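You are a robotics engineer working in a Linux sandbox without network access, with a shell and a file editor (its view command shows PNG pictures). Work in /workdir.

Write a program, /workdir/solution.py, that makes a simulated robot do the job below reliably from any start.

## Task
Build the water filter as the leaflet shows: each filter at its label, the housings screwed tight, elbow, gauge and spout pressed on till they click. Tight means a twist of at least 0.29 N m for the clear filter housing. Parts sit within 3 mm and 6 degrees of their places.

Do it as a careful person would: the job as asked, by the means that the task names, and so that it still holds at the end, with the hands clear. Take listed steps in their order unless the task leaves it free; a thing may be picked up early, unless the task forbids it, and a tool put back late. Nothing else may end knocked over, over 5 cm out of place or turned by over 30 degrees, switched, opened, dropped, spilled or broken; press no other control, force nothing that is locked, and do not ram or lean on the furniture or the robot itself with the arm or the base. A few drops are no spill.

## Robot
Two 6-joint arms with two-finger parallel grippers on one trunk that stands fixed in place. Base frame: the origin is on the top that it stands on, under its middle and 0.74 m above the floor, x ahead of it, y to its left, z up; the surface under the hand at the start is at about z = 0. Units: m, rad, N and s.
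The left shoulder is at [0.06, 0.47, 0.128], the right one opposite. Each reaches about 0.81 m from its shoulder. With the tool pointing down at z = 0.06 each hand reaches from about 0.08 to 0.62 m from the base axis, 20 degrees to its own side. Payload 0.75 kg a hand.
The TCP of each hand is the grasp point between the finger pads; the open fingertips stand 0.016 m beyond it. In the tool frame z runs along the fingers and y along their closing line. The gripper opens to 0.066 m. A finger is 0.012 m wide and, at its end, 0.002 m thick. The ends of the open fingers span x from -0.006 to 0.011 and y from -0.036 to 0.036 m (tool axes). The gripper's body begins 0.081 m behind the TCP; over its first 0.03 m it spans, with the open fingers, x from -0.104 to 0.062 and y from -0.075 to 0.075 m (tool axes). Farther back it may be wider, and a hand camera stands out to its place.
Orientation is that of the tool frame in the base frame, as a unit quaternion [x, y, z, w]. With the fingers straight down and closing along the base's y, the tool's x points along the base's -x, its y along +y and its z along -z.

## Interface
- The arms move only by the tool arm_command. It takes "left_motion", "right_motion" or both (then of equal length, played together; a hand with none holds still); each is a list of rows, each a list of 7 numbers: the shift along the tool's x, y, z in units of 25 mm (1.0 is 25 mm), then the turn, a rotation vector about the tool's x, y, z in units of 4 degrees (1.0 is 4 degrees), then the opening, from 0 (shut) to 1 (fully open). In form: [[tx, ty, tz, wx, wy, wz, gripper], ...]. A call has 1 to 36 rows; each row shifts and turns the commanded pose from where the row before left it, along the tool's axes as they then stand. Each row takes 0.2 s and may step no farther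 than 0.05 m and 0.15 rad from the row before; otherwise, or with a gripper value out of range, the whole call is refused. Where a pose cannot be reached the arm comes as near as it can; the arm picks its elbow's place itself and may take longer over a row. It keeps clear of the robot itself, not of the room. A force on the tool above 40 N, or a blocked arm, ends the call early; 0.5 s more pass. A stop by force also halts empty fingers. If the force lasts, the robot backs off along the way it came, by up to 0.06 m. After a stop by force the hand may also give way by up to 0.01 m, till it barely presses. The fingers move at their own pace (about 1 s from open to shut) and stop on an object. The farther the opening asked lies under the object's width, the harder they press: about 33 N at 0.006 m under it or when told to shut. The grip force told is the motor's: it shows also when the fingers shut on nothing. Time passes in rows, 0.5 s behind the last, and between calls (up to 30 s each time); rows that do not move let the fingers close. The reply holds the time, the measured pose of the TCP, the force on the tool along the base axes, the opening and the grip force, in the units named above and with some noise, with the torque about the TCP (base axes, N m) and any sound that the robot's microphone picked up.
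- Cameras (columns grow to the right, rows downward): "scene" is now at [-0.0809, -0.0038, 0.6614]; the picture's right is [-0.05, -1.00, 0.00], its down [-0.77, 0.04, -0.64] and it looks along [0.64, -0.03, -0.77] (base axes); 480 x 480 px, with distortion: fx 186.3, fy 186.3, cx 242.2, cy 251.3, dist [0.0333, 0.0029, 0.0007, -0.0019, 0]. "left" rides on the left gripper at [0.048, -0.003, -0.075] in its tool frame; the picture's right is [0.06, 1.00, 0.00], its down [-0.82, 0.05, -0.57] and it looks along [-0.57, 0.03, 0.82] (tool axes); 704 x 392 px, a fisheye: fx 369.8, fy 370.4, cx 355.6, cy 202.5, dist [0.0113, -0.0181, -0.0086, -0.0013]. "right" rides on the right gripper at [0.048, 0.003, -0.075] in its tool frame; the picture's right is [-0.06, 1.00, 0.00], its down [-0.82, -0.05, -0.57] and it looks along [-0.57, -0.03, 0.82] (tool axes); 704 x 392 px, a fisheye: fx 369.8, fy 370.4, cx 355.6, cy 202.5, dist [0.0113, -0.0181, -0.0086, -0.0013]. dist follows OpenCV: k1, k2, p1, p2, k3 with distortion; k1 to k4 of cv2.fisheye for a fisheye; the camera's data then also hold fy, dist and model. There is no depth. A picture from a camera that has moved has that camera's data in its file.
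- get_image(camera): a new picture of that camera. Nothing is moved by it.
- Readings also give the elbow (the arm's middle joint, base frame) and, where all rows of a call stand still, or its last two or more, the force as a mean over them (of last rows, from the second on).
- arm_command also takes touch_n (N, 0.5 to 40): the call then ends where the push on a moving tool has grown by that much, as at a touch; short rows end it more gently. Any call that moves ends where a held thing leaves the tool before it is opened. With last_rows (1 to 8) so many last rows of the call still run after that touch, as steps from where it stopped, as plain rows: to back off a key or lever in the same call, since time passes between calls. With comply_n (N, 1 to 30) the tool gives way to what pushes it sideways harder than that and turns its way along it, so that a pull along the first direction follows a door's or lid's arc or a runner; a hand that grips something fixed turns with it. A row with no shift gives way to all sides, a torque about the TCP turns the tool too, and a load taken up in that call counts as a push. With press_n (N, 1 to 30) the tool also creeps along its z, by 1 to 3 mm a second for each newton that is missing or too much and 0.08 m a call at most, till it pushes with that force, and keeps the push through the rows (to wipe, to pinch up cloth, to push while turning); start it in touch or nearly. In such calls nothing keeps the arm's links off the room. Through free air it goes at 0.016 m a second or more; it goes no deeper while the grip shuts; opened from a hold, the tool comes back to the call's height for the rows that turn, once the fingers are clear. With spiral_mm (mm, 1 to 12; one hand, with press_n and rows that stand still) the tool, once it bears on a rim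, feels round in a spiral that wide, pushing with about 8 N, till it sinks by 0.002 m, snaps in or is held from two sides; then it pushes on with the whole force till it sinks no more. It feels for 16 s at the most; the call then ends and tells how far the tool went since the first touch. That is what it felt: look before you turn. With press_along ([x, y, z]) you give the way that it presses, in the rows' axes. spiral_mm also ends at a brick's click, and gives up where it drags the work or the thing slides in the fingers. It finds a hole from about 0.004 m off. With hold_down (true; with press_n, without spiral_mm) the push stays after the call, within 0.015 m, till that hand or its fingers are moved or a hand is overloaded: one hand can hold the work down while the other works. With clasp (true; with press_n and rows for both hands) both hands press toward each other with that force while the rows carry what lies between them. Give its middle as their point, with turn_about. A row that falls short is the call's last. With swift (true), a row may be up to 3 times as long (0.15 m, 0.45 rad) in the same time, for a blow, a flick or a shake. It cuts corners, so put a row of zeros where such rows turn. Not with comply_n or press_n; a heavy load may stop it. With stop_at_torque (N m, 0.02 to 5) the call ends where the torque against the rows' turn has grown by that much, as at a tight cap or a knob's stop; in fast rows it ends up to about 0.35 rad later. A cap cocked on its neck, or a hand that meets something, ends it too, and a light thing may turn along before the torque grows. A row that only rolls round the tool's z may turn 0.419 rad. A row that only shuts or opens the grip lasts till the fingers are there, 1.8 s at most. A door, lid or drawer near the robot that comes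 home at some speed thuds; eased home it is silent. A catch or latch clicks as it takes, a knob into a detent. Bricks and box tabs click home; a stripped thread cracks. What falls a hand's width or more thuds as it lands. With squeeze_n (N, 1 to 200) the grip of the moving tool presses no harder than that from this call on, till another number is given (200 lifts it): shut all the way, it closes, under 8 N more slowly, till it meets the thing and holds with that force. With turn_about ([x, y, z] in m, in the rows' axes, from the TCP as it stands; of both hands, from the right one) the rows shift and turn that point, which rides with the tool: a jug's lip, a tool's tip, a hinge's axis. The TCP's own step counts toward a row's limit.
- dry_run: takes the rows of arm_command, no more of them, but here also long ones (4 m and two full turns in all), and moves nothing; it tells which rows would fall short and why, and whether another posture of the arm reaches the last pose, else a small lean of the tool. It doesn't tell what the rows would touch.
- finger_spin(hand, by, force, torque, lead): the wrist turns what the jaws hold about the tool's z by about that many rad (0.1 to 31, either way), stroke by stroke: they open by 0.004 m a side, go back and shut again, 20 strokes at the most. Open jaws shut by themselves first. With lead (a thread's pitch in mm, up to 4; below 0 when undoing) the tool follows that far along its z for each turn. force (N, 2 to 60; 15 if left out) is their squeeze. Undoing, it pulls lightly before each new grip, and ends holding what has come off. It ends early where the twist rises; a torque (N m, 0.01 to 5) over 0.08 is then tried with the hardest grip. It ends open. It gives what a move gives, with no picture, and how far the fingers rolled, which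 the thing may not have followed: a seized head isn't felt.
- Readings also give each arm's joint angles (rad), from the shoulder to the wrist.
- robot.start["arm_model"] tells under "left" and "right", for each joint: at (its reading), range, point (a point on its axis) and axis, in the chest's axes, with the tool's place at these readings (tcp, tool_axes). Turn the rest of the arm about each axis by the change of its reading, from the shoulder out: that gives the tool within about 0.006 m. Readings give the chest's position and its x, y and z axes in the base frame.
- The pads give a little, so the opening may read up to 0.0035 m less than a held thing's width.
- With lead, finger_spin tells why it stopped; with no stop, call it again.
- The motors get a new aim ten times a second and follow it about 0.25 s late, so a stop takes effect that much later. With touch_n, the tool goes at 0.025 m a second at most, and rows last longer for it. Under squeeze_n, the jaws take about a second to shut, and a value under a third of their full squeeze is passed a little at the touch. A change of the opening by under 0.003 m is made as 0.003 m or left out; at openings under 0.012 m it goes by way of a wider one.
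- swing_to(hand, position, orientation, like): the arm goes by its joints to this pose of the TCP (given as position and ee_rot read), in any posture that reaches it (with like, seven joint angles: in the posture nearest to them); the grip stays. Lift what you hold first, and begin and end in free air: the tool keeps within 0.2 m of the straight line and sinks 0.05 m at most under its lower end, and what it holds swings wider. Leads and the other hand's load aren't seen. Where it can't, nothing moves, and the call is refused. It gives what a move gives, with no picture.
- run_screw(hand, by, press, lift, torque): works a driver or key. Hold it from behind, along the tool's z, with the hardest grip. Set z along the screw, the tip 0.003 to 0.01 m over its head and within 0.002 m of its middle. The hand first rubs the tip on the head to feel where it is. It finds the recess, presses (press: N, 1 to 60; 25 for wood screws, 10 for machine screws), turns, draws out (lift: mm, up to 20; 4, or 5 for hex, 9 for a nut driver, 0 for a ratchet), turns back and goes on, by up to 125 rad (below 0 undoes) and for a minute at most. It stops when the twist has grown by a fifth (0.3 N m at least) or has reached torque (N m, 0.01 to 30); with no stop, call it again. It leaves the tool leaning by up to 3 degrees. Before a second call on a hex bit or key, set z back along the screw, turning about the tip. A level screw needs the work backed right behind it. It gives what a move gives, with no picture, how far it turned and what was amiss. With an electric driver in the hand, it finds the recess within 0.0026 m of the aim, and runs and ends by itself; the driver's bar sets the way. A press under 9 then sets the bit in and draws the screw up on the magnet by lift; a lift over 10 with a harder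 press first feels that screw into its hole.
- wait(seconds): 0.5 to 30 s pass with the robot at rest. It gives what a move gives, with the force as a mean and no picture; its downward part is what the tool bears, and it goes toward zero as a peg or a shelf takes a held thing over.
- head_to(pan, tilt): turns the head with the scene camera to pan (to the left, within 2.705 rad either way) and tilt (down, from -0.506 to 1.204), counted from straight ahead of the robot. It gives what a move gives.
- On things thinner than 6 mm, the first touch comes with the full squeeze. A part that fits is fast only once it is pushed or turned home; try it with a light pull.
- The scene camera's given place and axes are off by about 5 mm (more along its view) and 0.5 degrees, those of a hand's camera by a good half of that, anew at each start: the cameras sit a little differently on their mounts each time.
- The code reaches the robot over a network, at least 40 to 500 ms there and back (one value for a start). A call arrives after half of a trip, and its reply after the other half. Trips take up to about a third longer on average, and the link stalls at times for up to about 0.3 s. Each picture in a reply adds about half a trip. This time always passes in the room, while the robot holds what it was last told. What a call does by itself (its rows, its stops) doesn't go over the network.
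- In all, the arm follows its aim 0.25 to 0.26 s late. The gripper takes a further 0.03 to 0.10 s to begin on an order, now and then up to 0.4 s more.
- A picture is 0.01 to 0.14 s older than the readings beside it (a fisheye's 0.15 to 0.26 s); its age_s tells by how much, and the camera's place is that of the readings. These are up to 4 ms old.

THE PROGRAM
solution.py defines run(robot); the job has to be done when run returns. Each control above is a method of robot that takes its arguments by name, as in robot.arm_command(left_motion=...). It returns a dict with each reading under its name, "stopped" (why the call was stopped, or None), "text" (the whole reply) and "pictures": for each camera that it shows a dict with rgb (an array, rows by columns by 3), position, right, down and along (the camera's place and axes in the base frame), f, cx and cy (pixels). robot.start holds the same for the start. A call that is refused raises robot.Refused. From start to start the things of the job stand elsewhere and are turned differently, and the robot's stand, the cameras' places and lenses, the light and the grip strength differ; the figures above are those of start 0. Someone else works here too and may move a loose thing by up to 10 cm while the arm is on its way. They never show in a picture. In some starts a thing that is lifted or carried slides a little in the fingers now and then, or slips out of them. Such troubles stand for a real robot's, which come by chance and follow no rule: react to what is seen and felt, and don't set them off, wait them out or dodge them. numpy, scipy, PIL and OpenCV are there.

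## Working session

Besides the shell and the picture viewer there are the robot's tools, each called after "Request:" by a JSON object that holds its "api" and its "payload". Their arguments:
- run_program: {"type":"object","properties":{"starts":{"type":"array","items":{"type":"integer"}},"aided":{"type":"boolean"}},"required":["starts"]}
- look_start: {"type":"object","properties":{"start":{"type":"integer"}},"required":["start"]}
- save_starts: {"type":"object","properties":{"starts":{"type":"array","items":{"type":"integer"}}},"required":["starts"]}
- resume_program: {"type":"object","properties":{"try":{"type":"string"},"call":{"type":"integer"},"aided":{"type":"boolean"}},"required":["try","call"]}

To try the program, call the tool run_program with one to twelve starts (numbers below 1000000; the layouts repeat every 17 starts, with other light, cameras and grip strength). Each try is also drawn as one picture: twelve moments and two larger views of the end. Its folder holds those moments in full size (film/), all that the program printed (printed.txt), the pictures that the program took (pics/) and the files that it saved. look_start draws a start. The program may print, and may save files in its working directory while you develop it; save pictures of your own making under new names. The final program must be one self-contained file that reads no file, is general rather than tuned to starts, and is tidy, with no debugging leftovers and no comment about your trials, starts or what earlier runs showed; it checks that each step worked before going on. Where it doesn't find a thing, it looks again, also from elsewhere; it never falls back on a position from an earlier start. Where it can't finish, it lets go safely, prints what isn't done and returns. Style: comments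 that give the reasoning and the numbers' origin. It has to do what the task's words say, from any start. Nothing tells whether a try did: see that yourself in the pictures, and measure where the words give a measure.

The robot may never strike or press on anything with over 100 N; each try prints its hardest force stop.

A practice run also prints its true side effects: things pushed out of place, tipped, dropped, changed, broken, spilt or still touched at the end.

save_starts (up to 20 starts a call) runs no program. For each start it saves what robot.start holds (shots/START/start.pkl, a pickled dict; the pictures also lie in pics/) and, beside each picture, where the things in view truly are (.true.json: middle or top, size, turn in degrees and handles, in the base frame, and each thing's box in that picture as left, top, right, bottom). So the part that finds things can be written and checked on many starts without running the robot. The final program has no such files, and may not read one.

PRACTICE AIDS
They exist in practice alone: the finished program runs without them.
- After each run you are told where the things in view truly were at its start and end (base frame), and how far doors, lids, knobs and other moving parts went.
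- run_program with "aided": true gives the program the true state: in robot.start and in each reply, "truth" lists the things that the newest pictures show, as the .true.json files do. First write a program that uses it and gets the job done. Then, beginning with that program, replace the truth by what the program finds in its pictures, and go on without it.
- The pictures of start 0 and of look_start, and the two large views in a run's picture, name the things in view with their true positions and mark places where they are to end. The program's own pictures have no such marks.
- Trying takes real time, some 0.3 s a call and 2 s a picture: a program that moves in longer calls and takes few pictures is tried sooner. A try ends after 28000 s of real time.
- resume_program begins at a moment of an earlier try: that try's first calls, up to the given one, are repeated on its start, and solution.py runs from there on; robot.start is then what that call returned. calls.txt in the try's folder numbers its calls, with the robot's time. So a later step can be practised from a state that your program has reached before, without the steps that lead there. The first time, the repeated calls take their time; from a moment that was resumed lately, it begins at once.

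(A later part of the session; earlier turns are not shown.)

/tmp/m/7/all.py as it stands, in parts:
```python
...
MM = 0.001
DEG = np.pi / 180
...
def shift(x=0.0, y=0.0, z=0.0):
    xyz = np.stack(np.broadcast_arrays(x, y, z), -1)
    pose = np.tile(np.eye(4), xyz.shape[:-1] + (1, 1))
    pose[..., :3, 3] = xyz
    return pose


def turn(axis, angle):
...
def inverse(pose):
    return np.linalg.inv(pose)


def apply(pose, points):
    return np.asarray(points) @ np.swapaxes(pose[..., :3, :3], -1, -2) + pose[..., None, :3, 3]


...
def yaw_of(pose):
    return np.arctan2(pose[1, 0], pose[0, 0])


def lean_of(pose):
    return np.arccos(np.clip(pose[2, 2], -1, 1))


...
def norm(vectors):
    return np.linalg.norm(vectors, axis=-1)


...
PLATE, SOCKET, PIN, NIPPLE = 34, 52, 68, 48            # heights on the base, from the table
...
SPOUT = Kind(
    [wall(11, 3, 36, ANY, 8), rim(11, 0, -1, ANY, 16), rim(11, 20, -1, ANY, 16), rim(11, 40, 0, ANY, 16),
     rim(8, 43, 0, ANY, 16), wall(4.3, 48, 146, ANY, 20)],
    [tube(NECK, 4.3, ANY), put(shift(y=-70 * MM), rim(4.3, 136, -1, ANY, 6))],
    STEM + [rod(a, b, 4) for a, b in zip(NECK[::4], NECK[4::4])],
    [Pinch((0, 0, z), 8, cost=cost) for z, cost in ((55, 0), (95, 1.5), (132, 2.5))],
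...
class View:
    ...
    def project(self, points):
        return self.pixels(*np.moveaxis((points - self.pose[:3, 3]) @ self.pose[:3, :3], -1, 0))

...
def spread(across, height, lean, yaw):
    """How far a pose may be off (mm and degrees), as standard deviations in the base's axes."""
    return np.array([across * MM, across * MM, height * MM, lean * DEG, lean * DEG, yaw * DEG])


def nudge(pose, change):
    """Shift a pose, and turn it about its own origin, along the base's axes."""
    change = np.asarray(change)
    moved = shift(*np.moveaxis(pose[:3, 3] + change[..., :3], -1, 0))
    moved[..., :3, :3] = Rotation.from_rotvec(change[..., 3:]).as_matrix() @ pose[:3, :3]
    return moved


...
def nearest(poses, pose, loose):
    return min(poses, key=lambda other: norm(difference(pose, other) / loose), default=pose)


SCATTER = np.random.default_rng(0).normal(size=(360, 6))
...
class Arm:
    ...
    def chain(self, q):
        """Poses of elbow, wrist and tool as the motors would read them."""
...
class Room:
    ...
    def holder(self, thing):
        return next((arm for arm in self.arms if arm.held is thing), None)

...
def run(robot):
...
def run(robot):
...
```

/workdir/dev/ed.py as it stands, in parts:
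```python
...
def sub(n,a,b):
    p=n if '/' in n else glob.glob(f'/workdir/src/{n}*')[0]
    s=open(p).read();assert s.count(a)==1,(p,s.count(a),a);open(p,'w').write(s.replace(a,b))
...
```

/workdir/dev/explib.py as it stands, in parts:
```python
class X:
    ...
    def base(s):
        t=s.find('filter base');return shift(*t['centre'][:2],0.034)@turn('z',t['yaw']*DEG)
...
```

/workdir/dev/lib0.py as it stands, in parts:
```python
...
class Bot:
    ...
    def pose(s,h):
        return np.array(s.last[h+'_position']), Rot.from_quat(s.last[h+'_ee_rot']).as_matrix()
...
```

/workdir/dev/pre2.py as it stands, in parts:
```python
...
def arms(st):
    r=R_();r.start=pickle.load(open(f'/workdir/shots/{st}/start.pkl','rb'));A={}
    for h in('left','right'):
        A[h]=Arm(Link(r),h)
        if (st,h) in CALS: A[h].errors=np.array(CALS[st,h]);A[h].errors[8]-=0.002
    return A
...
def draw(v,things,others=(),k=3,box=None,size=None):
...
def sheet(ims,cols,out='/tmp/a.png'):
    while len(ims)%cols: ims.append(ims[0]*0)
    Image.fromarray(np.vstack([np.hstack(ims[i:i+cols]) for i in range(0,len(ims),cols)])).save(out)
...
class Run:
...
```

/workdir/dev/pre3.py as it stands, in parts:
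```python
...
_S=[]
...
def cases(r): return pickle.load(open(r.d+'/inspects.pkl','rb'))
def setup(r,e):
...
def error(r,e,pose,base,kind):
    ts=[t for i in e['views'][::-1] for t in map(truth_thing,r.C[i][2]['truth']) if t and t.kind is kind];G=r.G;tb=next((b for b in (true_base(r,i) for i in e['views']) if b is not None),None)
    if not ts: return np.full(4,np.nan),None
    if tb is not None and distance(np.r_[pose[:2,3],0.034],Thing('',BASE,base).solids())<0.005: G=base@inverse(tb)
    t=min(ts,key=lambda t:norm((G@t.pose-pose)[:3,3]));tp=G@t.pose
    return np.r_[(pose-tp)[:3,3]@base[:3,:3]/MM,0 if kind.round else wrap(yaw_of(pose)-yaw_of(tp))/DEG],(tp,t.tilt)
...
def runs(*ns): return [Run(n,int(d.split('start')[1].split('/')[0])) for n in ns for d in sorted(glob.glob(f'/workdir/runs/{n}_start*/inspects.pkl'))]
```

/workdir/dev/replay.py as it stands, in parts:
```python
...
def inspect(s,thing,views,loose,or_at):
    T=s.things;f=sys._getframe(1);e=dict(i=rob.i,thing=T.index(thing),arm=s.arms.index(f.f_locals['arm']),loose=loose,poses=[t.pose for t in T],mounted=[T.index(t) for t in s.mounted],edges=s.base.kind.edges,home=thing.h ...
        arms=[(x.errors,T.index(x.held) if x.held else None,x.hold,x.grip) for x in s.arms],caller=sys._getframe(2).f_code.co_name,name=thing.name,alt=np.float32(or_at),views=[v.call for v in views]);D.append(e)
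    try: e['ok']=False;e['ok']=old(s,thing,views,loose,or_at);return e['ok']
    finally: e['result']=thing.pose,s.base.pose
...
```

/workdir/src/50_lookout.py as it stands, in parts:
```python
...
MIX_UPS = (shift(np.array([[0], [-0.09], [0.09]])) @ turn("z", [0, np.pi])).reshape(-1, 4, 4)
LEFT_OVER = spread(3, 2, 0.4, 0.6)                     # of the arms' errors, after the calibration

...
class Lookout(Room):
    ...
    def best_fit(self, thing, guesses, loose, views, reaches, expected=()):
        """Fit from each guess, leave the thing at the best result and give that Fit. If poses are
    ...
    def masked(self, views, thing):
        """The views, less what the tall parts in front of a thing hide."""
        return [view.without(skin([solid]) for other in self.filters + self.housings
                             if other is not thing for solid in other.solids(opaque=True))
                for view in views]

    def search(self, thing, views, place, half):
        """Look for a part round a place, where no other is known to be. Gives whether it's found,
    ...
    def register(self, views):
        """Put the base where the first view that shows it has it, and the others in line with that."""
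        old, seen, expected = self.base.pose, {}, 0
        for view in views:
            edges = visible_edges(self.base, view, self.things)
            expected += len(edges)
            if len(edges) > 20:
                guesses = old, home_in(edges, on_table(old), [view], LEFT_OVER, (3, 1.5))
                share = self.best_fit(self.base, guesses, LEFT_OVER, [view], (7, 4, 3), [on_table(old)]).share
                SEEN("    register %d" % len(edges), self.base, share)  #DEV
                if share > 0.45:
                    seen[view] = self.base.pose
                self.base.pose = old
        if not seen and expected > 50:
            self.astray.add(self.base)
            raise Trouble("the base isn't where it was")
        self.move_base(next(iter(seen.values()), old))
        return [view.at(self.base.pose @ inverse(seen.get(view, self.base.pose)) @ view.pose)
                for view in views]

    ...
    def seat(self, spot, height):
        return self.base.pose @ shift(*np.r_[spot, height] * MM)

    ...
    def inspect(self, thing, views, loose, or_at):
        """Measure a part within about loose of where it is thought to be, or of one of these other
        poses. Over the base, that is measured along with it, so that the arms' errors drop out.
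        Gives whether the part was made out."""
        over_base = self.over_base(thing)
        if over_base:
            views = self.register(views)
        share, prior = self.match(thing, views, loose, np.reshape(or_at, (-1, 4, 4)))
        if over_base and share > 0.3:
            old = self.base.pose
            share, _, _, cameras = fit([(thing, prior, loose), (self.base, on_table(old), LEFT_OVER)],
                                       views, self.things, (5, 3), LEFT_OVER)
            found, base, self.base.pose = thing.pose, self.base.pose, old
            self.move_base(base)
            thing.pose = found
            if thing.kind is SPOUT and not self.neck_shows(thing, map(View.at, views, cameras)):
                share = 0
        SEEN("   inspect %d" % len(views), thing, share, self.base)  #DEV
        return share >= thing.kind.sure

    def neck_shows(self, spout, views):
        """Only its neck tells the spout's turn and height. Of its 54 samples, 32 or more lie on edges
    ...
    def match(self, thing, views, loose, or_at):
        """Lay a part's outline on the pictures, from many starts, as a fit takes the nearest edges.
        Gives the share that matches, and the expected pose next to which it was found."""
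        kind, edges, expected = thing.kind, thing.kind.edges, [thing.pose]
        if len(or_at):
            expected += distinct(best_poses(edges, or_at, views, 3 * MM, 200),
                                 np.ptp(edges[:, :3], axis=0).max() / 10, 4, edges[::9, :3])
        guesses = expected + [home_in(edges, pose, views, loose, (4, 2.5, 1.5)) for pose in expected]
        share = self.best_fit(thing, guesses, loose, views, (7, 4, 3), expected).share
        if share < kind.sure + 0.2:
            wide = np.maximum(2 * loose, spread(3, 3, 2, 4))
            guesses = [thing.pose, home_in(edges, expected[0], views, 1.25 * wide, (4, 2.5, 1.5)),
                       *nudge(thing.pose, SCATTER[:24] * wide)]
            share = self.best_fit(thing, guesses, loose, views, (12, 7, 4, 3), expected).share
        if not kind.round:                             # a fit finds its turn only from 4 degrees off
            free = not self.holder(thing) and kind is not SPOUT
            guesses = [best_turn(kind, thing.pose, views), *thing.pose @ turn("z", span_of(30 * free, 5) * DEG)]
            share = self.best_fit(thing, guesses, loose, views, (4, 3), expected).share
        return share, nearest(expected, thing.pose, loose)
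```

View /tmp/a.png

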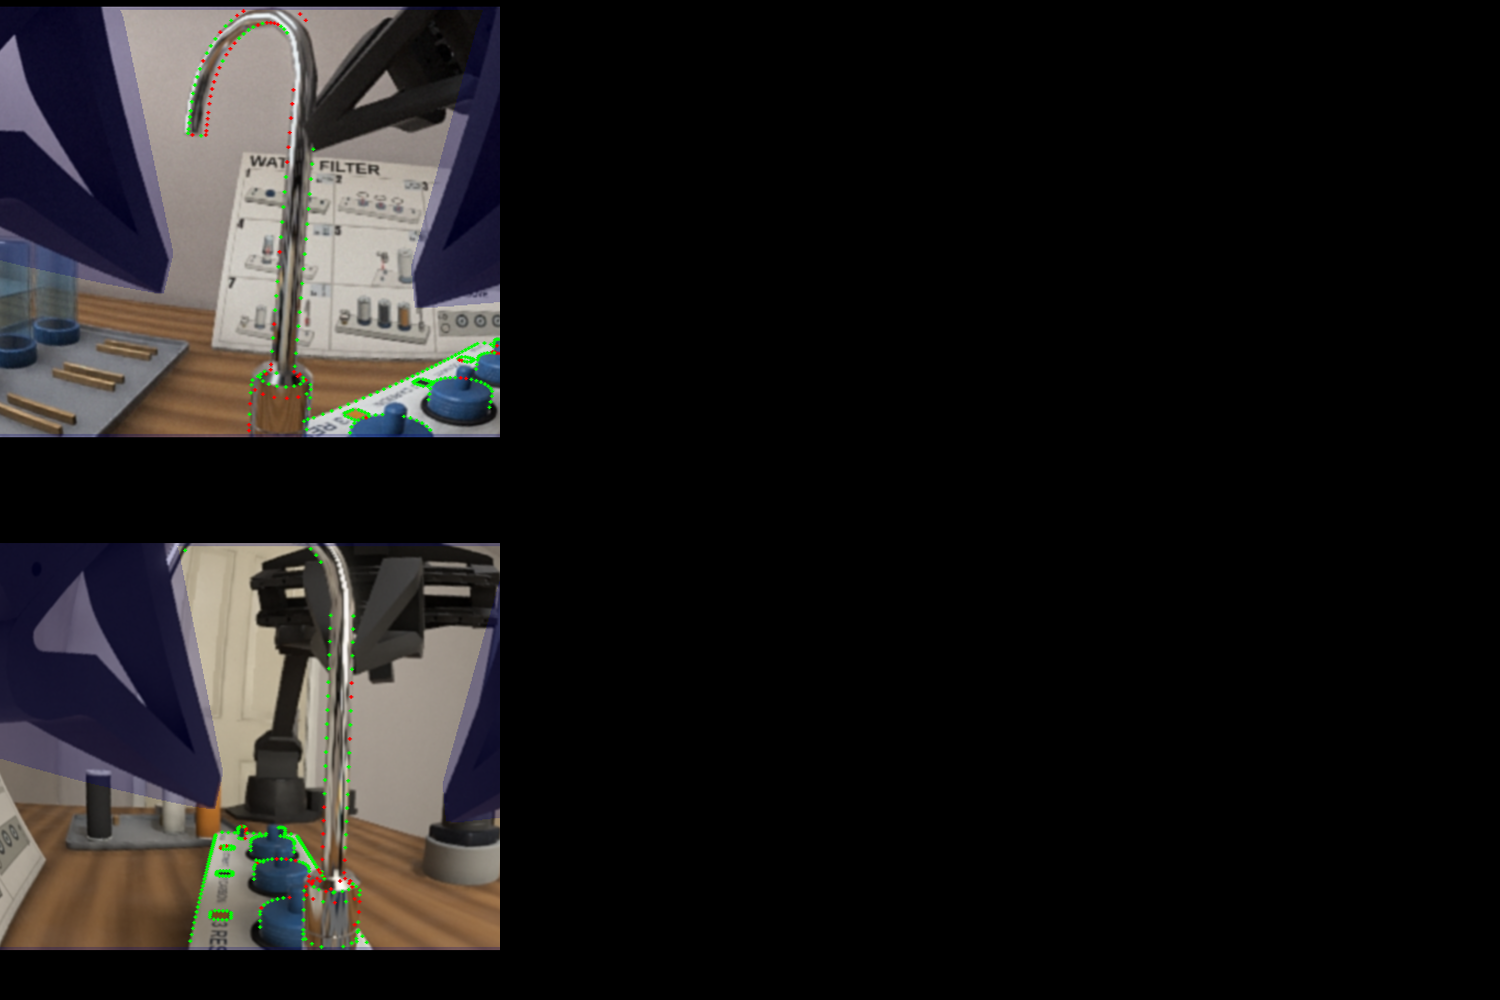

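```bash
cd /workdir; export OMP_NUM_THREADS=1 OPENBLAS_NUM_THREADS=1; python3 - <<'E'
exec(open('/workdir/dev/pre3.py').read());np.set_printoptions(precision=3)
r=Run('022',27);a=r.w.arms[1]
for i in range(340,386):
    c=r.C[i]
    if c[0]!='arm_command': continue
    r.w.link.state.update(c[2]);m=c[1].get('right_motion');T=a.chain(a.q)[-1]
    print(i,'%.1f'%c[2]['time'],None if m is None else (T[:3,:3]@np.sum(m,0)[:3]*25).round(1),np.array(c[2]['right_position'])*1000,a.q,c[2]['right_wrist_force'])
E
```

```text
341 536.0 [ -1.   -6.3 -32.4] [202.5 112.5 183.8] [ 1.143  0.444  1.367  0.909  0.794 -1.261] [-0.8, 0.2, 0.7]
342 537.2 [1.8 0.6 2.5] [204.6 111.4 181. ] [ 1.138  0.448  1.367  0.907  0.799 -1.253] [-2.2, -4.5, -0.6]
343 538.5 [-1.2  1.  17.9] [205.1 112.  182.5] [ 1.138  0.448  1.362  0.905  0.801 -1.247] [1.1, 2.1, -2.7]
344 539.8 [-1.3  1.2  3.8] [203.7 113.5 184.7] [ 1.142  0.445  1.364  0.912  0.791 -1.258] [0.9, 2.4, -3.1]
345 540.9 [ 0.3  0.7 -4. ] [203.8 113.8 185.7] [ 1.143  0.445  1.361  0.906  0.79  -1.252] [-1.2, -1.1, -3.0]
346 542.0 [ 1.2 -1.1  2.3] [203.  113.6 186.3] [ 1.143  0.445  1.356  0.901  0.798 -1.249] [0.6, 1.9, -4.1]
347 543.1 [ 0.4 -1.9  1.2] [202.7 113.4 186.7] [ 1.143  0.444  1.359  0.905  0.797 -1.255] [2.2, 3.5, -4.2]
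348 544.1 [ 1.3  0.3 -6.5] [205.5 112.7 187.2] [ 1.138  0.443  1.359  0.907  0.798 -1.256] [2.6, 4.7, -1.0]
349 545.2 [-1.6  1.  -8.3] [205.8 112.2 186.7] [ 1.138  0.443  1.359  0.902  0.799 -1.251] [-1.5, -1.9, -1.1]
350 546.3 [-1.9  1.  -0.4] [203.8 112.9 186.9] [ 1.14   0.444  1.359  0.907  0.799 -1.249] [0.0, -1.2, 0.8]
353 550.1 None [203.4 113.2 186.5] [ 1.141  0.445  1.358  0.908  0.799 -1.25 ] [0.8, -0.6, 0.2]
355 552.4 [-2.4 -0.5 -5. ] [201.6 113.  185.4] [ 1.142  0.444  1.366  0.921  0.797 -1.287] [1.9, 2.2, 1.0]
356 553.8 [ 1.1  2.4 -1.4] [201.8 114.7 184.9] [ 1.142  0.451  1.357  0.921  0.8   -1.286] [-2.9, -5.4, 1.4]
357 555.1 [ 1.7 -4.1  5. ] [201.8 114.8 184.8] [ 1.142  0.451  1.358  0.924  0.798 -1.29 ] [-0.1, 1.2, 1.2]
358 556.3 [ 0.1 -2.8 -2.3] [201.5 113.9 184.8] [ 1.141  0.448  1.363  0.929  0.799 -1.301] [3.0, 6.9, 4.5]
359 557.7 [  0.7  -1.  -13.8] [202.2 112.6 185. ] [ 1.14   0.442  1.373  0.934  0.792 -1.298] [3.1, 5.9, 10.2]
360 558.7 [-0.1  1.2 13.5] [202.6 112.5 185. ] [ 1.139  0.442  1.374  0.936  0.792 -1.293] [1.4, 5.6, 3.8]
361 576.2 [0. 0. 0.] [199.7 117.2 183. ] [ 1.146  0.453  1.371  0.96   0.779 -1.318] [0.7, 0.7, 6.3]
362 577.3 [-0.   0.7  8.5] [201.3 118.3 182.9] [ 1.146  0.454  1.373  0.965  0.767 -1.32 ] [1.1, 3.2, 3.9]
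363 578.6 [ 2.3 -7.4  5.4] [201.8 112.4 183.7] [ 1.143  0.438  1.386  0.938  0.777 -1.303] [1.0, 4.0, 3.3]
364 580.0 [  0.6   2.3 -11.6] [202.9 111.3 183.5] [ 1.137  0.443  1.374  0.929  0.799 -1.297] [-2.3, -4.6, 4.2]
365 581.3 [ 0.8  1.3 -4.7] [204.  112.3 183.5] [ 1.138  0.447  1.365  0.919  0.799 -1.286] [-2.3, -4.4, 7.2]
366 582.3 [-0.2  1.  10.6] [203.7 112.7 183.4] [ 1.139  0.447  1.365  0.918  0.797 -1.29 ] [-1.2, -2.2, 1.5]
367 584.1 [-0.6 -0.8 30.8] [204.1 113.3 196.5] [ 1.141  0.449  1.303  0.844  0.851 -1.211] [-0.9, -0.5, -3.9]
368 586.4 None [204.  113.4 197.5] [ 1.141  0.447  1.304  0.846  0.849 -1.214] [0.5, -0.2, -2.3]
370 588.7 None [204.2 113.7 198.3] [ 1.141  0.448  1.3    0.845  0.852 -1.214] [0.4, 0.5, -2.9]
371 590.0 None [204.3 113.7 198.8] [ 1.141  0.448  1.299  0.844  0.853 -1.212] [0.0, -0.3, -3.4]
372 591.7 None [204.3 113.5 199.3] [ 1.14   0.446  1.301  0.846  0.852 -1.215] [-0.2, 1.3, -3.0]
373 592.7 None [204.3 113.5 199.6] [ 1.14   0.446  1.3    0.845  0.852 -1.214] [0.1, 0.2, -2.0]
374 594.1 None [204.3 113.5 199.8] [ 1.14   0.445  1.301  0.847  0.851 -1.216] [-0.1, 1.7, -3.6]
375 595.8 None [204.4 113.6 200.2] [ 1.141  0.445  1.299  0.845  0.852 -1.212] [0.9, -0.1, -2.7]
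376 598.0 None [204.4 113.6 200.7] [ 1.141  0.445  1.298  0.844  0.853 -1.211] [0.1, 1.8, -1.8]
377 599.6 None [204.3 113.4 200.8] [ 1.141  0.443  1.301  0.846  0.851 -1.214] [-0.1, 0.3, -1.5]
378 601.3 [ 0.2  0.3 24.6] [203.5 112.1 214.3] [ 1.141  0.438  1.259  0.805  0.896 -1.148] [0.1, 1.4, -3.3]
379 603.9 None [203.6 112.4 215.9] [ 1.14   0.438  1.254  0.805  0.898 -1.148] [1.0, 2.2, -2.6]
381 611.1 [ -29.5 -561.7 -108. ] [ 410.6 -375.   170.3] [-0.196 -0.093  2.187  1.109  1.129 -1.927] [0.3, 0.0, 1.2]
383 613.4 [  8.    0.8 -10.9] [ 418.  -370.1  162.5] [-0.104 -0.083  2.1    0.899  1.065 -1.716] [-4.5, 1.2, 4.2]
384 614.9 [ -3.5  -3.9 -10.3] [ 420.2 -371.7  162.3] [-0.107 -0.077  2.093  0.897  1.064 -1.723] [-1.3, 1.0, 13.0]
385 616.0 [1.8 1.6 7.2] [ 420.4 -371.9  162.2] [-0.107 -0.077  2.094  0.897  1.062 -1.724] [-1.8, 1.3, 6.9]
```

```bash
cd /workdir; cat dev/ed.py; python3 - <<'E'
exec(open('dev/ed.py').read())
sub('50','''        """Put the base where the first view that shows it has it, and the others in line with that."""''','''        """Put the base where the first view that shows it has it, and the others in line with that.
        One that doesn't show it keeps its arm's errors, so it is used only where it is needed."""''')
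sub('50','''                for view in views]

    def move_base''','''                for view in (seen if len(seen) > 1 else views)]

    def move_base''')
sub('50','''            if thing.kind is SPOUT and not self.neck_shows(''','''            if thing.kind is SPOUT and len(views) > 1 and not self.neck_shows(''')
sub('50','''        return share, nearest(expected, thing.pose, loose)''','''        if kind is SPOUT:                              # streaks on its shiny tube hold a fit 3 mm off
            for changes in np.split(SCATTER[:HOPS] * spread(2, 1.5, 0.8, 3), 4):
                guesses = [thing.pose, *nudge(thing.pose, changes)]
                share = self.best_fit(thing, guesses, loose, views, (5, 3), expected).share
        return share, nearest(expected, thing.pose, loose)''')
sub('50','''LEFT_OVER = ''','''HOPS = 48
LEFT_OVER = ''')
E
cat > dev/i9.py <<'E'
# i9.py kind run... : redo all inspects of a kind with the present code
exec(open('/workdir/dev/pre3.py').read());exec(os.environ.get('X',''))
def LOG(*a): pass
E=[]
for r in runs(*sys.argv[2:]):
    for e in cases(r):
        if e['name']!=sys.argv[1]: continue
        w,t,V=setup(r,e);t0=time.time()
        try: ok=w.inspect(t,V,e['loose'],e['alt'].astype(float))
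        except Trouble as x: print(r.st,e['i'],x);continue
        mid=shift(0,-0.0325*(t.kind is SPOUT),0.0955*(t.kind is SPOUT))
        def err(p,b):
            er,tr=error(r,e,p,b,t.kind)
            if tr: er[:3]=(p@mid-tr[0]@mid)[:3,3]@b[:3,:3]/MM
            return np.r_[er,lean_of(p)/DEG-tr[1] if tr else np.nan]
        a,b=err(t.pose,w.base.pose),err(*e['result']);E.append(np.r_[a,b,_S[-1][1],len(V)])
        if not os.environ.get('Q'): print('%s:%d:%d'%(r.d.split('/')[-1][:3],r.st,e['i']),e['caller'][:9],len(V),'held' if w.holder(t) else '    ',ok,'%.2f'%_S[-1][1],a,'was',e['ok'],b,'%.1fs'%(time.time()-t0))
E=np.array(E)
for m in (E[:,-1]==1,E[:,-1]>1): print(m.sum(),'rms',np.sqrt(np.nanmean(E[m]**2,0)).round(2).tolist())
E
export OMP_NUM_THREADS=1 OPENBLAS_NUM_THREADS=1; python3 dev/i9.py spout 022
```

```text
import glob
def sub(n,a,b):
    p=n if '/' in n else glob.glob(f'/workdir/src/{n}*')[0]
    s=open(p).read();assert s.count(a)==1,(p,s.count(a),a);open(p,'w').write(s.replace(a,b))
def between(n,a,b,new):
    p=n if '/' in n else glob.glob(f'/workdir/src/{n}*')[0]
    s=open(p).read();i=s.index(a);j=s.index(b,i) if b else len(s);open(p,'w').write(s[:i]+new+s[j:])
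022:17:324 come_to 1      True 0.62 [-6.   1.1  1.  -1.8  0.4] was True [-5.8  1.1  1.1 -1.8  0.4] 0.3s
022:17:338 inspect_l 3 held True 0.73 [ 4.3  2.3 -1.2  2.1  0.8] was True [ 1.   0.3  0.8 -1.7  0.7] 0.7s
022:17:351 inspect_l 3 held True 0.73 [ 0.8  0.3  1.1 -1.  -0.7] was True [ 0.9  0.3  1.  -0.9 -0.7] 1.0s
022:17:359 take_and_ 3 held True 0.73 [ 0.2 -0.1  0.3  0.3  0.3] was True [ 0.3 -0.   0.2  0.1  0.3] 0.6s
022:17:371 let_go 3      True 0.76 [ 0.5 -0.4  1.  -0.1  0.8] was True [ 0.4 -0.4  1.  -0.1  0.8] 1.0s
022:21:218 come_to 1      True 0.75 [ 3.4 -0.1 -3.2  2.4  0.4] was True [ 3.3 -0.1 -3.3  2.4  0.4] 0.2s
022:21:232 inspect_l 3 held True 0.77 [ 3.   2.1 -0.9 -0.2  0.6] was True [-1.  -2.2 -1.4 -0.8  1.2] 0.7s
022:21:242 inspect_l 3 held True 0.72 [ 0.7 -0.6 -2.3  0.  -0.7] was True [ 0.8 -0.3 -2.7  0.2 -0.9] 0.7s
022:21:252 inspect_l 3 held True 0.72 [-0.6 -1.5 -1.9 -0.9 -0.9] was True [-0.8 -1.4 -2.1 -1.3 -0.7] 0.7s
022:21:260 take_and_ 3 held True 0.78 [ 3.3  0.9 -1.5  0.3  1. ] was True [ 0.  -1.4 -1.3 -0.2 -0. ] 0.4s
022:21:274 let_go 3      True 0.81 [ 2.9  1.5 -1.8  0.6  0.7] was True [ 1.4  0.1 -1.   0.4  0.9] 0.7s
022:21:280 come_to 3      True 0.70 [ 1.1  1.4 -1.6  0.1  0.4] was True [ 1.1  1.4 -1.6  0.1  0.5] 1.0s
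022:21:293 take_and_ 3 held True 0.69 [-1.2  0.1  1.  -3.2 -0.8] was True [-1.2 -0.   1.  -3.1 -0.8] 0.6s
022:21:301 let_go 3      True 0.74 [ 2.   1.2 -2.   0.3 -0.3] was True [ 0.7 -1.9  0.8  0.4  0.1] 1.0s
022:21:307 come_to 3      True 0.75 [ 0.1 -2.2  0.8 -0.3  0. ] was True [ 0.1 -2.2  0.8 -0.4  0.1] 1.0s
022:21:317 take_and_ 3 held True 0.71 [-0.1 -0.4  1.7 -1.  -0.5] was True [ 0.  -1.4  1.  -0.8  0.1] 0.7s
022:21:322 take_and_ 3 held True 0.74 [-1.8 -2.6  0.  -2.9  1.5] was True [-1.7 -2.6  0.1 -2.8  1.5] 0.7s
022:21:336 let_go 3      True 0.72 [ 23.3  54.1   2.  132.7   0.2] was True [ 23.3  54.1   2.  132.7   0.2] 1.0s
022:21:342 come_to 3      True 0.72 [ 2.3  2.8 -2.1  1.   1. ] was True [ 1.8  2.4 -1.9  0.6  0.6] 0.7s
022:21:356 let_go 3      True 0.74 [ 1.3  0.4 -0.8 -0.   0.7] was True [ 1.1  0.3 -0.6 -0.3  0.7] 1.0s
022:24:264 come_to 1      True 0.77 [-2.6 -1.7 -2.3  2.1  0.3] was True [-2.6 -1.8 -2.3  2.2  0.2] 0.2s
022:24:277 inspect_l 3 held True 0.82 [-1.5 -3.  -0.3  0.8  0.1] was True [-1.6 -3.6 -0.4  0.9  0. ] 0.7s
022:24:284 inspect_l 3 held True 0.75 [-1.5 -3.1 -0.2  1.  -0.2] was True [-1.6 -3.4 -0.2  1.2 -0.5] 0.7s
022:24:296 inspect_l 3 held True 0.82 [-1.6 -3.9  0.5  0.2  0.8] was True [-1.6 -4.1  0.5  0.3  0.3] 0.6s
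022:24:306 inspect_l 3 held True 0.80 [-1.1 -3.4 -0.7  0.2  0.8] was True [-1.2 -3.5 -0.9  0.2  0.2] 0.7s
022:24:321 come_to 1 held True 0.76 [ 1.8 -1.7  1.6  0.9  0.2] was True [ 0.3 -5.6  4.3  1.8  0. ] 0.4s
022:24:339 inspect_l 3 held True 0.68 [ 0.5 -1.4  1.   0.7  0.2] was True [ 0.3 -1.1  1.3 -0.5 -0.3] 0.9s
022:24:351 inspect_l 3 held True 0.64 [ 0.1  0.4  0.1 -0.3 -0.2] was True [-0.5 -1.   2.2 -1.6  0.4] 0.9s
022:24:358 inspect_l 3 held True 0.72 [-2.1 -1.4  2.2 -3.8  0.1] was True [-2.3 -1.2  2.1 -4.1 -0. ] 0.9s
022:24:364 inspect_l 3 held True 0.66 [ 1.5  1.3 -0.3 -0.4  0.6] was True [ 0.7  0.3  1.3 -0.8  0.9] 0.9s
022:24:372 take_and_ 3 held True 0.72 [-0.2  1.9 -1.8 -1.5  0.1] was True [-0.8  0.4  1.2 -1.6  0.2] 0.6s
022:24:385 let_go 3      True 0.76 [ 0.5 -0.   1.6 -0.5  0.4] was True [ 0.4  0.   1.6 -0.5  0.4] 1.0s
022:25:289 come_to 1      True 0.82 [-1.  -0.5 -1.1 -2.   0.6] was True [ 0.1  1.5 -3.2  0.3  0.5] 0.2s
022:25:299 come_to 1 held True 0.80 [-0.7  1.1 -0.5 -2.4  0.8] was True [ 0.6  4.9 -0.8  5.6  0.3] 0.2s
022:25:317 inspect_l 3 held True 0.65 [6.6 1.6 1.3 3.4 2.3] was True [ 1.   1.2 -0.1 -0.8 -0.7] 0.9s
022:25:329 inspect_l 3 held True 0.71 [ 2.8  0.7 -0.9 -0.1  0.1] was True [ 2.8  0.8 -0.9  0.   0.1] 1.0s
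022:25:334 inspect_l 3 held True 0.79 [ 1.9  1.5 -1.   0.1  0.1] was True [ 1.9  1.5 -1.1  0.1  0.1] 1.0s
022:25:343 take_and_ 3 held True 0.75 [ 2.4  1.  -0.9 -0.9  0.2] was True [ 2.3  1.  -0.9 -0.9  0.2] 0.7s
022:25:356 let_go 3      True 0.75 [ 3.2  1.5 -0.4 -0.6  1.3] was True [ 3.2  1.5 -0.4 -0.3  1.2] 1.0s
022:26:264 come_to 1      True 0.79 [-2.1 -0.9 -1.2  1.3 -0. ] was True [-2.2 -0.8 -1.2  1.4 -0. ] 0.2s
022:26:279 inspect_l 3 held True 0.64 [ 1.5 -1.1 -2.1 -0.9 -0.2] was True [-3.7 -0.  -0.5 -3.6 -0.1] 0.7s
022:26:288 inspect_l 3 held True 0.59 [-4.1  0.4 -1.6 -3.7 -0.3] was True [-4.8 -0.4 -1.3 -5.2 -0.9] 0.7s
022:26:303 come_to 1 held True 0.61 [-1.7 -2.   1.3 -2.3  0.1] was False [ 0.7 -2.8 -2.7 -4.1  1.5] 0.4s
022:26:306 come_to 1 held True 0.64 [ 1.2 -2.  -2.5 -1.2  2. ] was False [ 1.3 -2.  -2.4 -1.1  1.9] 0.2s
022:26:308 inspect_l 1 held True 0.75 [ 8.8 -3.6 10.9 -2.7 27.3] was True [-4.6 -2.7 -0.6 -6.3 -0.6] 0.3s
022:27:327 come_to 1      True 0.85 [ 0.5  5.3  0.1  1.6 -0.9] was True [ 0.4  5.5  0.1  1.6 -0.9] 0.2s
022:27:340 inspect_l 3 held True 0.78 [-1.9  0.   0.4 -0.  -0.5] was True [-1.5 -0.6  0.6 -0.1 -0.7] 0.6s
022:27:354 inspect_l 3 held True 0.73 [-2.7 -2.5  0.2 -1.   0. ] was True [-2.6 -2.5  0.  -1.2 -0.6] 0.6s
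022:27:369 come_to 1 held True 0.68 [ 2.8  2.8 -2.2 -1.3  2.9] was True [ 2.3  3.2  0.1 -2.5  2.2] 0.4s
022:27:380 come_to 1 held True 0.71 [-2.4 -0.4  1.9 -4.7  2.8] was False [-2.4 -0.4  1.9 -4.7  2.9] 0.2s
022:27:382 inspect_l 1 held True 0.76 [-2.1  3.9 -0.8 -5.9  8.8] was True [-1.9  3.5 -0.6 -5.8  8.6] 0.3s
022:29:234 come_to 1      True 0.65 [-0.6  1.9 -2.   1.3 -0.1] was True [-0.2  2.3 -2.1  1.5  0.2] 0.2s
022:29:246 inspect_l 3 held True 0.55 [2.2 1.7 0.8 1.5 0. ] was True [ 0.3  0.4  1.3 -0.8  0.1] 0.8s
022:29:253 inspect_l 3 held True 0.76 [-0.2 -0.8 -0.6  1.8  1. ] was True [-0.8 -0.3 -0.5  0.9  0.8] 0.6s
022:29:260 inspect_l 3 held True 0.75 [-1.3 -0.8  0.6  0.3 -0.7] was True [-1.5 -0.6  0.6  0.1 -0.8] 0.7s
022:29:268 take_and_ 3 held True 0.80 [-0.6 -0.2  1.   2.1 -0.4] was True [-1.4 -0.1  0.4  1.1 -0.7] 0.5s
022:29:282 let_go 3      True 0.75 [-2.2 -0.8  0.4  2.   1.7] was True [-1.1 -0.   0.3  2.6  0.8] 0.7s
022:29:288 come_to 3      True 0.71 [-0.2 -1.1  0.9  1.   1.2] was True [-0.2 -1.1  0.9  1.   1.2] 1.0s
022:29:297 take_and_ 3 held True 0.70 [-0.  -0.7  1.3  0.1  0. ] was True [-0.  -0.8  1.3  0.1 -0.1] 0.7s
022:29:302 take_and_ 3 held True 0.72 [-0.1 -0.5  1.5  0.4 -0. ] was True [-0.1 -0.5  1.6  0.2 -0.1] 0.7s
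022:29:314 let_go 3      True 0.71 [ 0.1 -0.2  1.5  0.4  0.8] was True [ 2.9 -1.4 -1.6 -0.6  1.6] 1.0s
022:33:238 come_to 1      True 0.78 [ 0.  -5.4  3.2 -2.2  0.6] was True [-0.5 -5.3 -0.7 -3.8  0.4] 0.2s
022:33:254 inspect_l 3 held True 0.72 [ 1.3 -2.4  0.3  0.4 -0.7] was True [ 1.  -1.8  1.   0.4 -0.6] 0.9s
022:33:266 inspect_l 3 held True 0.65 [ 0.3 -2.7 -1.3 -0.5  0.6] was True [-0.  -1.8  1.9 -1.1  0.2] 0.9s
022:33:274 take_and_ 3 held True 0.71 [ 1.5 -2.  -1.8 -0.4  0.3] was True [ 1.4 -1.9 -1.8 -0.4  0.4] 0.6s
022:33:281 let_go 3      True 0.69 [ 1.3 -4.  -0.9  1.6  0.1] was True [ 1.3 -3.9 -0.9  1.7  0.1] 0.9s
022:33:287 come_to 3      True 0.76 [-0.6  0.8 -1.  -1.9 -0.6] was True [-0.6  1.1 -1.1 -2.5 -0.6] 0.6s
022:33:299 take_and_ 3 held True 0.64 [-0.4  0.4 -0.4 -0.9  0.6] was True [-0.4 -0.6  0.3 -1.8  0.3] 0.4s
022:33:306 let_go 3      True 0.67 [ 0.1 -1.5 -3.2 -0.7  0.2] was True [ 1.1 -2.3 -0.6 -0.6  0.4] 0.6s
022:33:312 come_to 3      True 0.81 [ 0.6 -0.6 -0.9 -0.8  0.2] was True [ 1.1 -0.1 -1.1 -0.5 -0. ] 0.7s
022:33:324 take_and_ 3 held True 0.65 [-0.4 -1.8 -2.  -0.1  0.4] was True [-0.9 -1.3 -1.1 -0.4  0.5] 0.5s
022:33:338 let_go 3      True 0.70 [-1.6 -0.6 -0.7 -0.7  1.2] was True [-1.7  0.8 -0.7  0.3  0.3] 0.7s
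16 rms [3.19, 2.66, 3.29, 2.59, 7.26, 2.44, 3.24, 2.1, 3.43, 2.43, 0.74, 1.0]
56 rms [3.65, 7.42, 1.31, 17.79, 0.73, 3.48, 7.41, 1.19, 17.8, 0.63, 0.72, 3.0]
```

```bash
cd /workdir; cat > dev/k1.py <<'E'
exec(open('/workdir/dev/pre3.py').read())
def LOG(*a): pass
ims=[]
for st in map(int,sys.argv[1:]):
    r=Run('022',st);e=[e for e in cases(r) if e['name']=='spout'][-1];w,t,V=setup(r,e)
    V=w.register(V);er,tr=error(r,e,t.pose,w.base.pose,t.kind);t.pose=w.seat((170,0),PLATE)@turn('z',yaw_of(inverse(w.base.pose)@tr[0]))
    print(st,(inverse(w.base.pose)@tr[0])[:3,3]/MM)
    for v in V:
        for p,h in (((0,-35,160),0.052),((0,0,30),0.04)):
            P=apply(t.pose,[np.array(p)*MM]);c=v.project(P)[0];R=370*h/norm(P[0]-v.pose[:3,3])
            ims.append(cv2.resize(draw(v,[t],w.things,250/R,(c[0]-R,c[1]-R,c[0]+R,c[1]+R)),(500,500)))
sheet(ims,4)
E
export OMP_NUM_THREADS=1 OPENBLAS_NUM_THREADS=1; python3 dev/k1.py 17 24
```

```text
17 [169.6  -0.6  33.5]
24 [169.6  -0.4  33.5]
```

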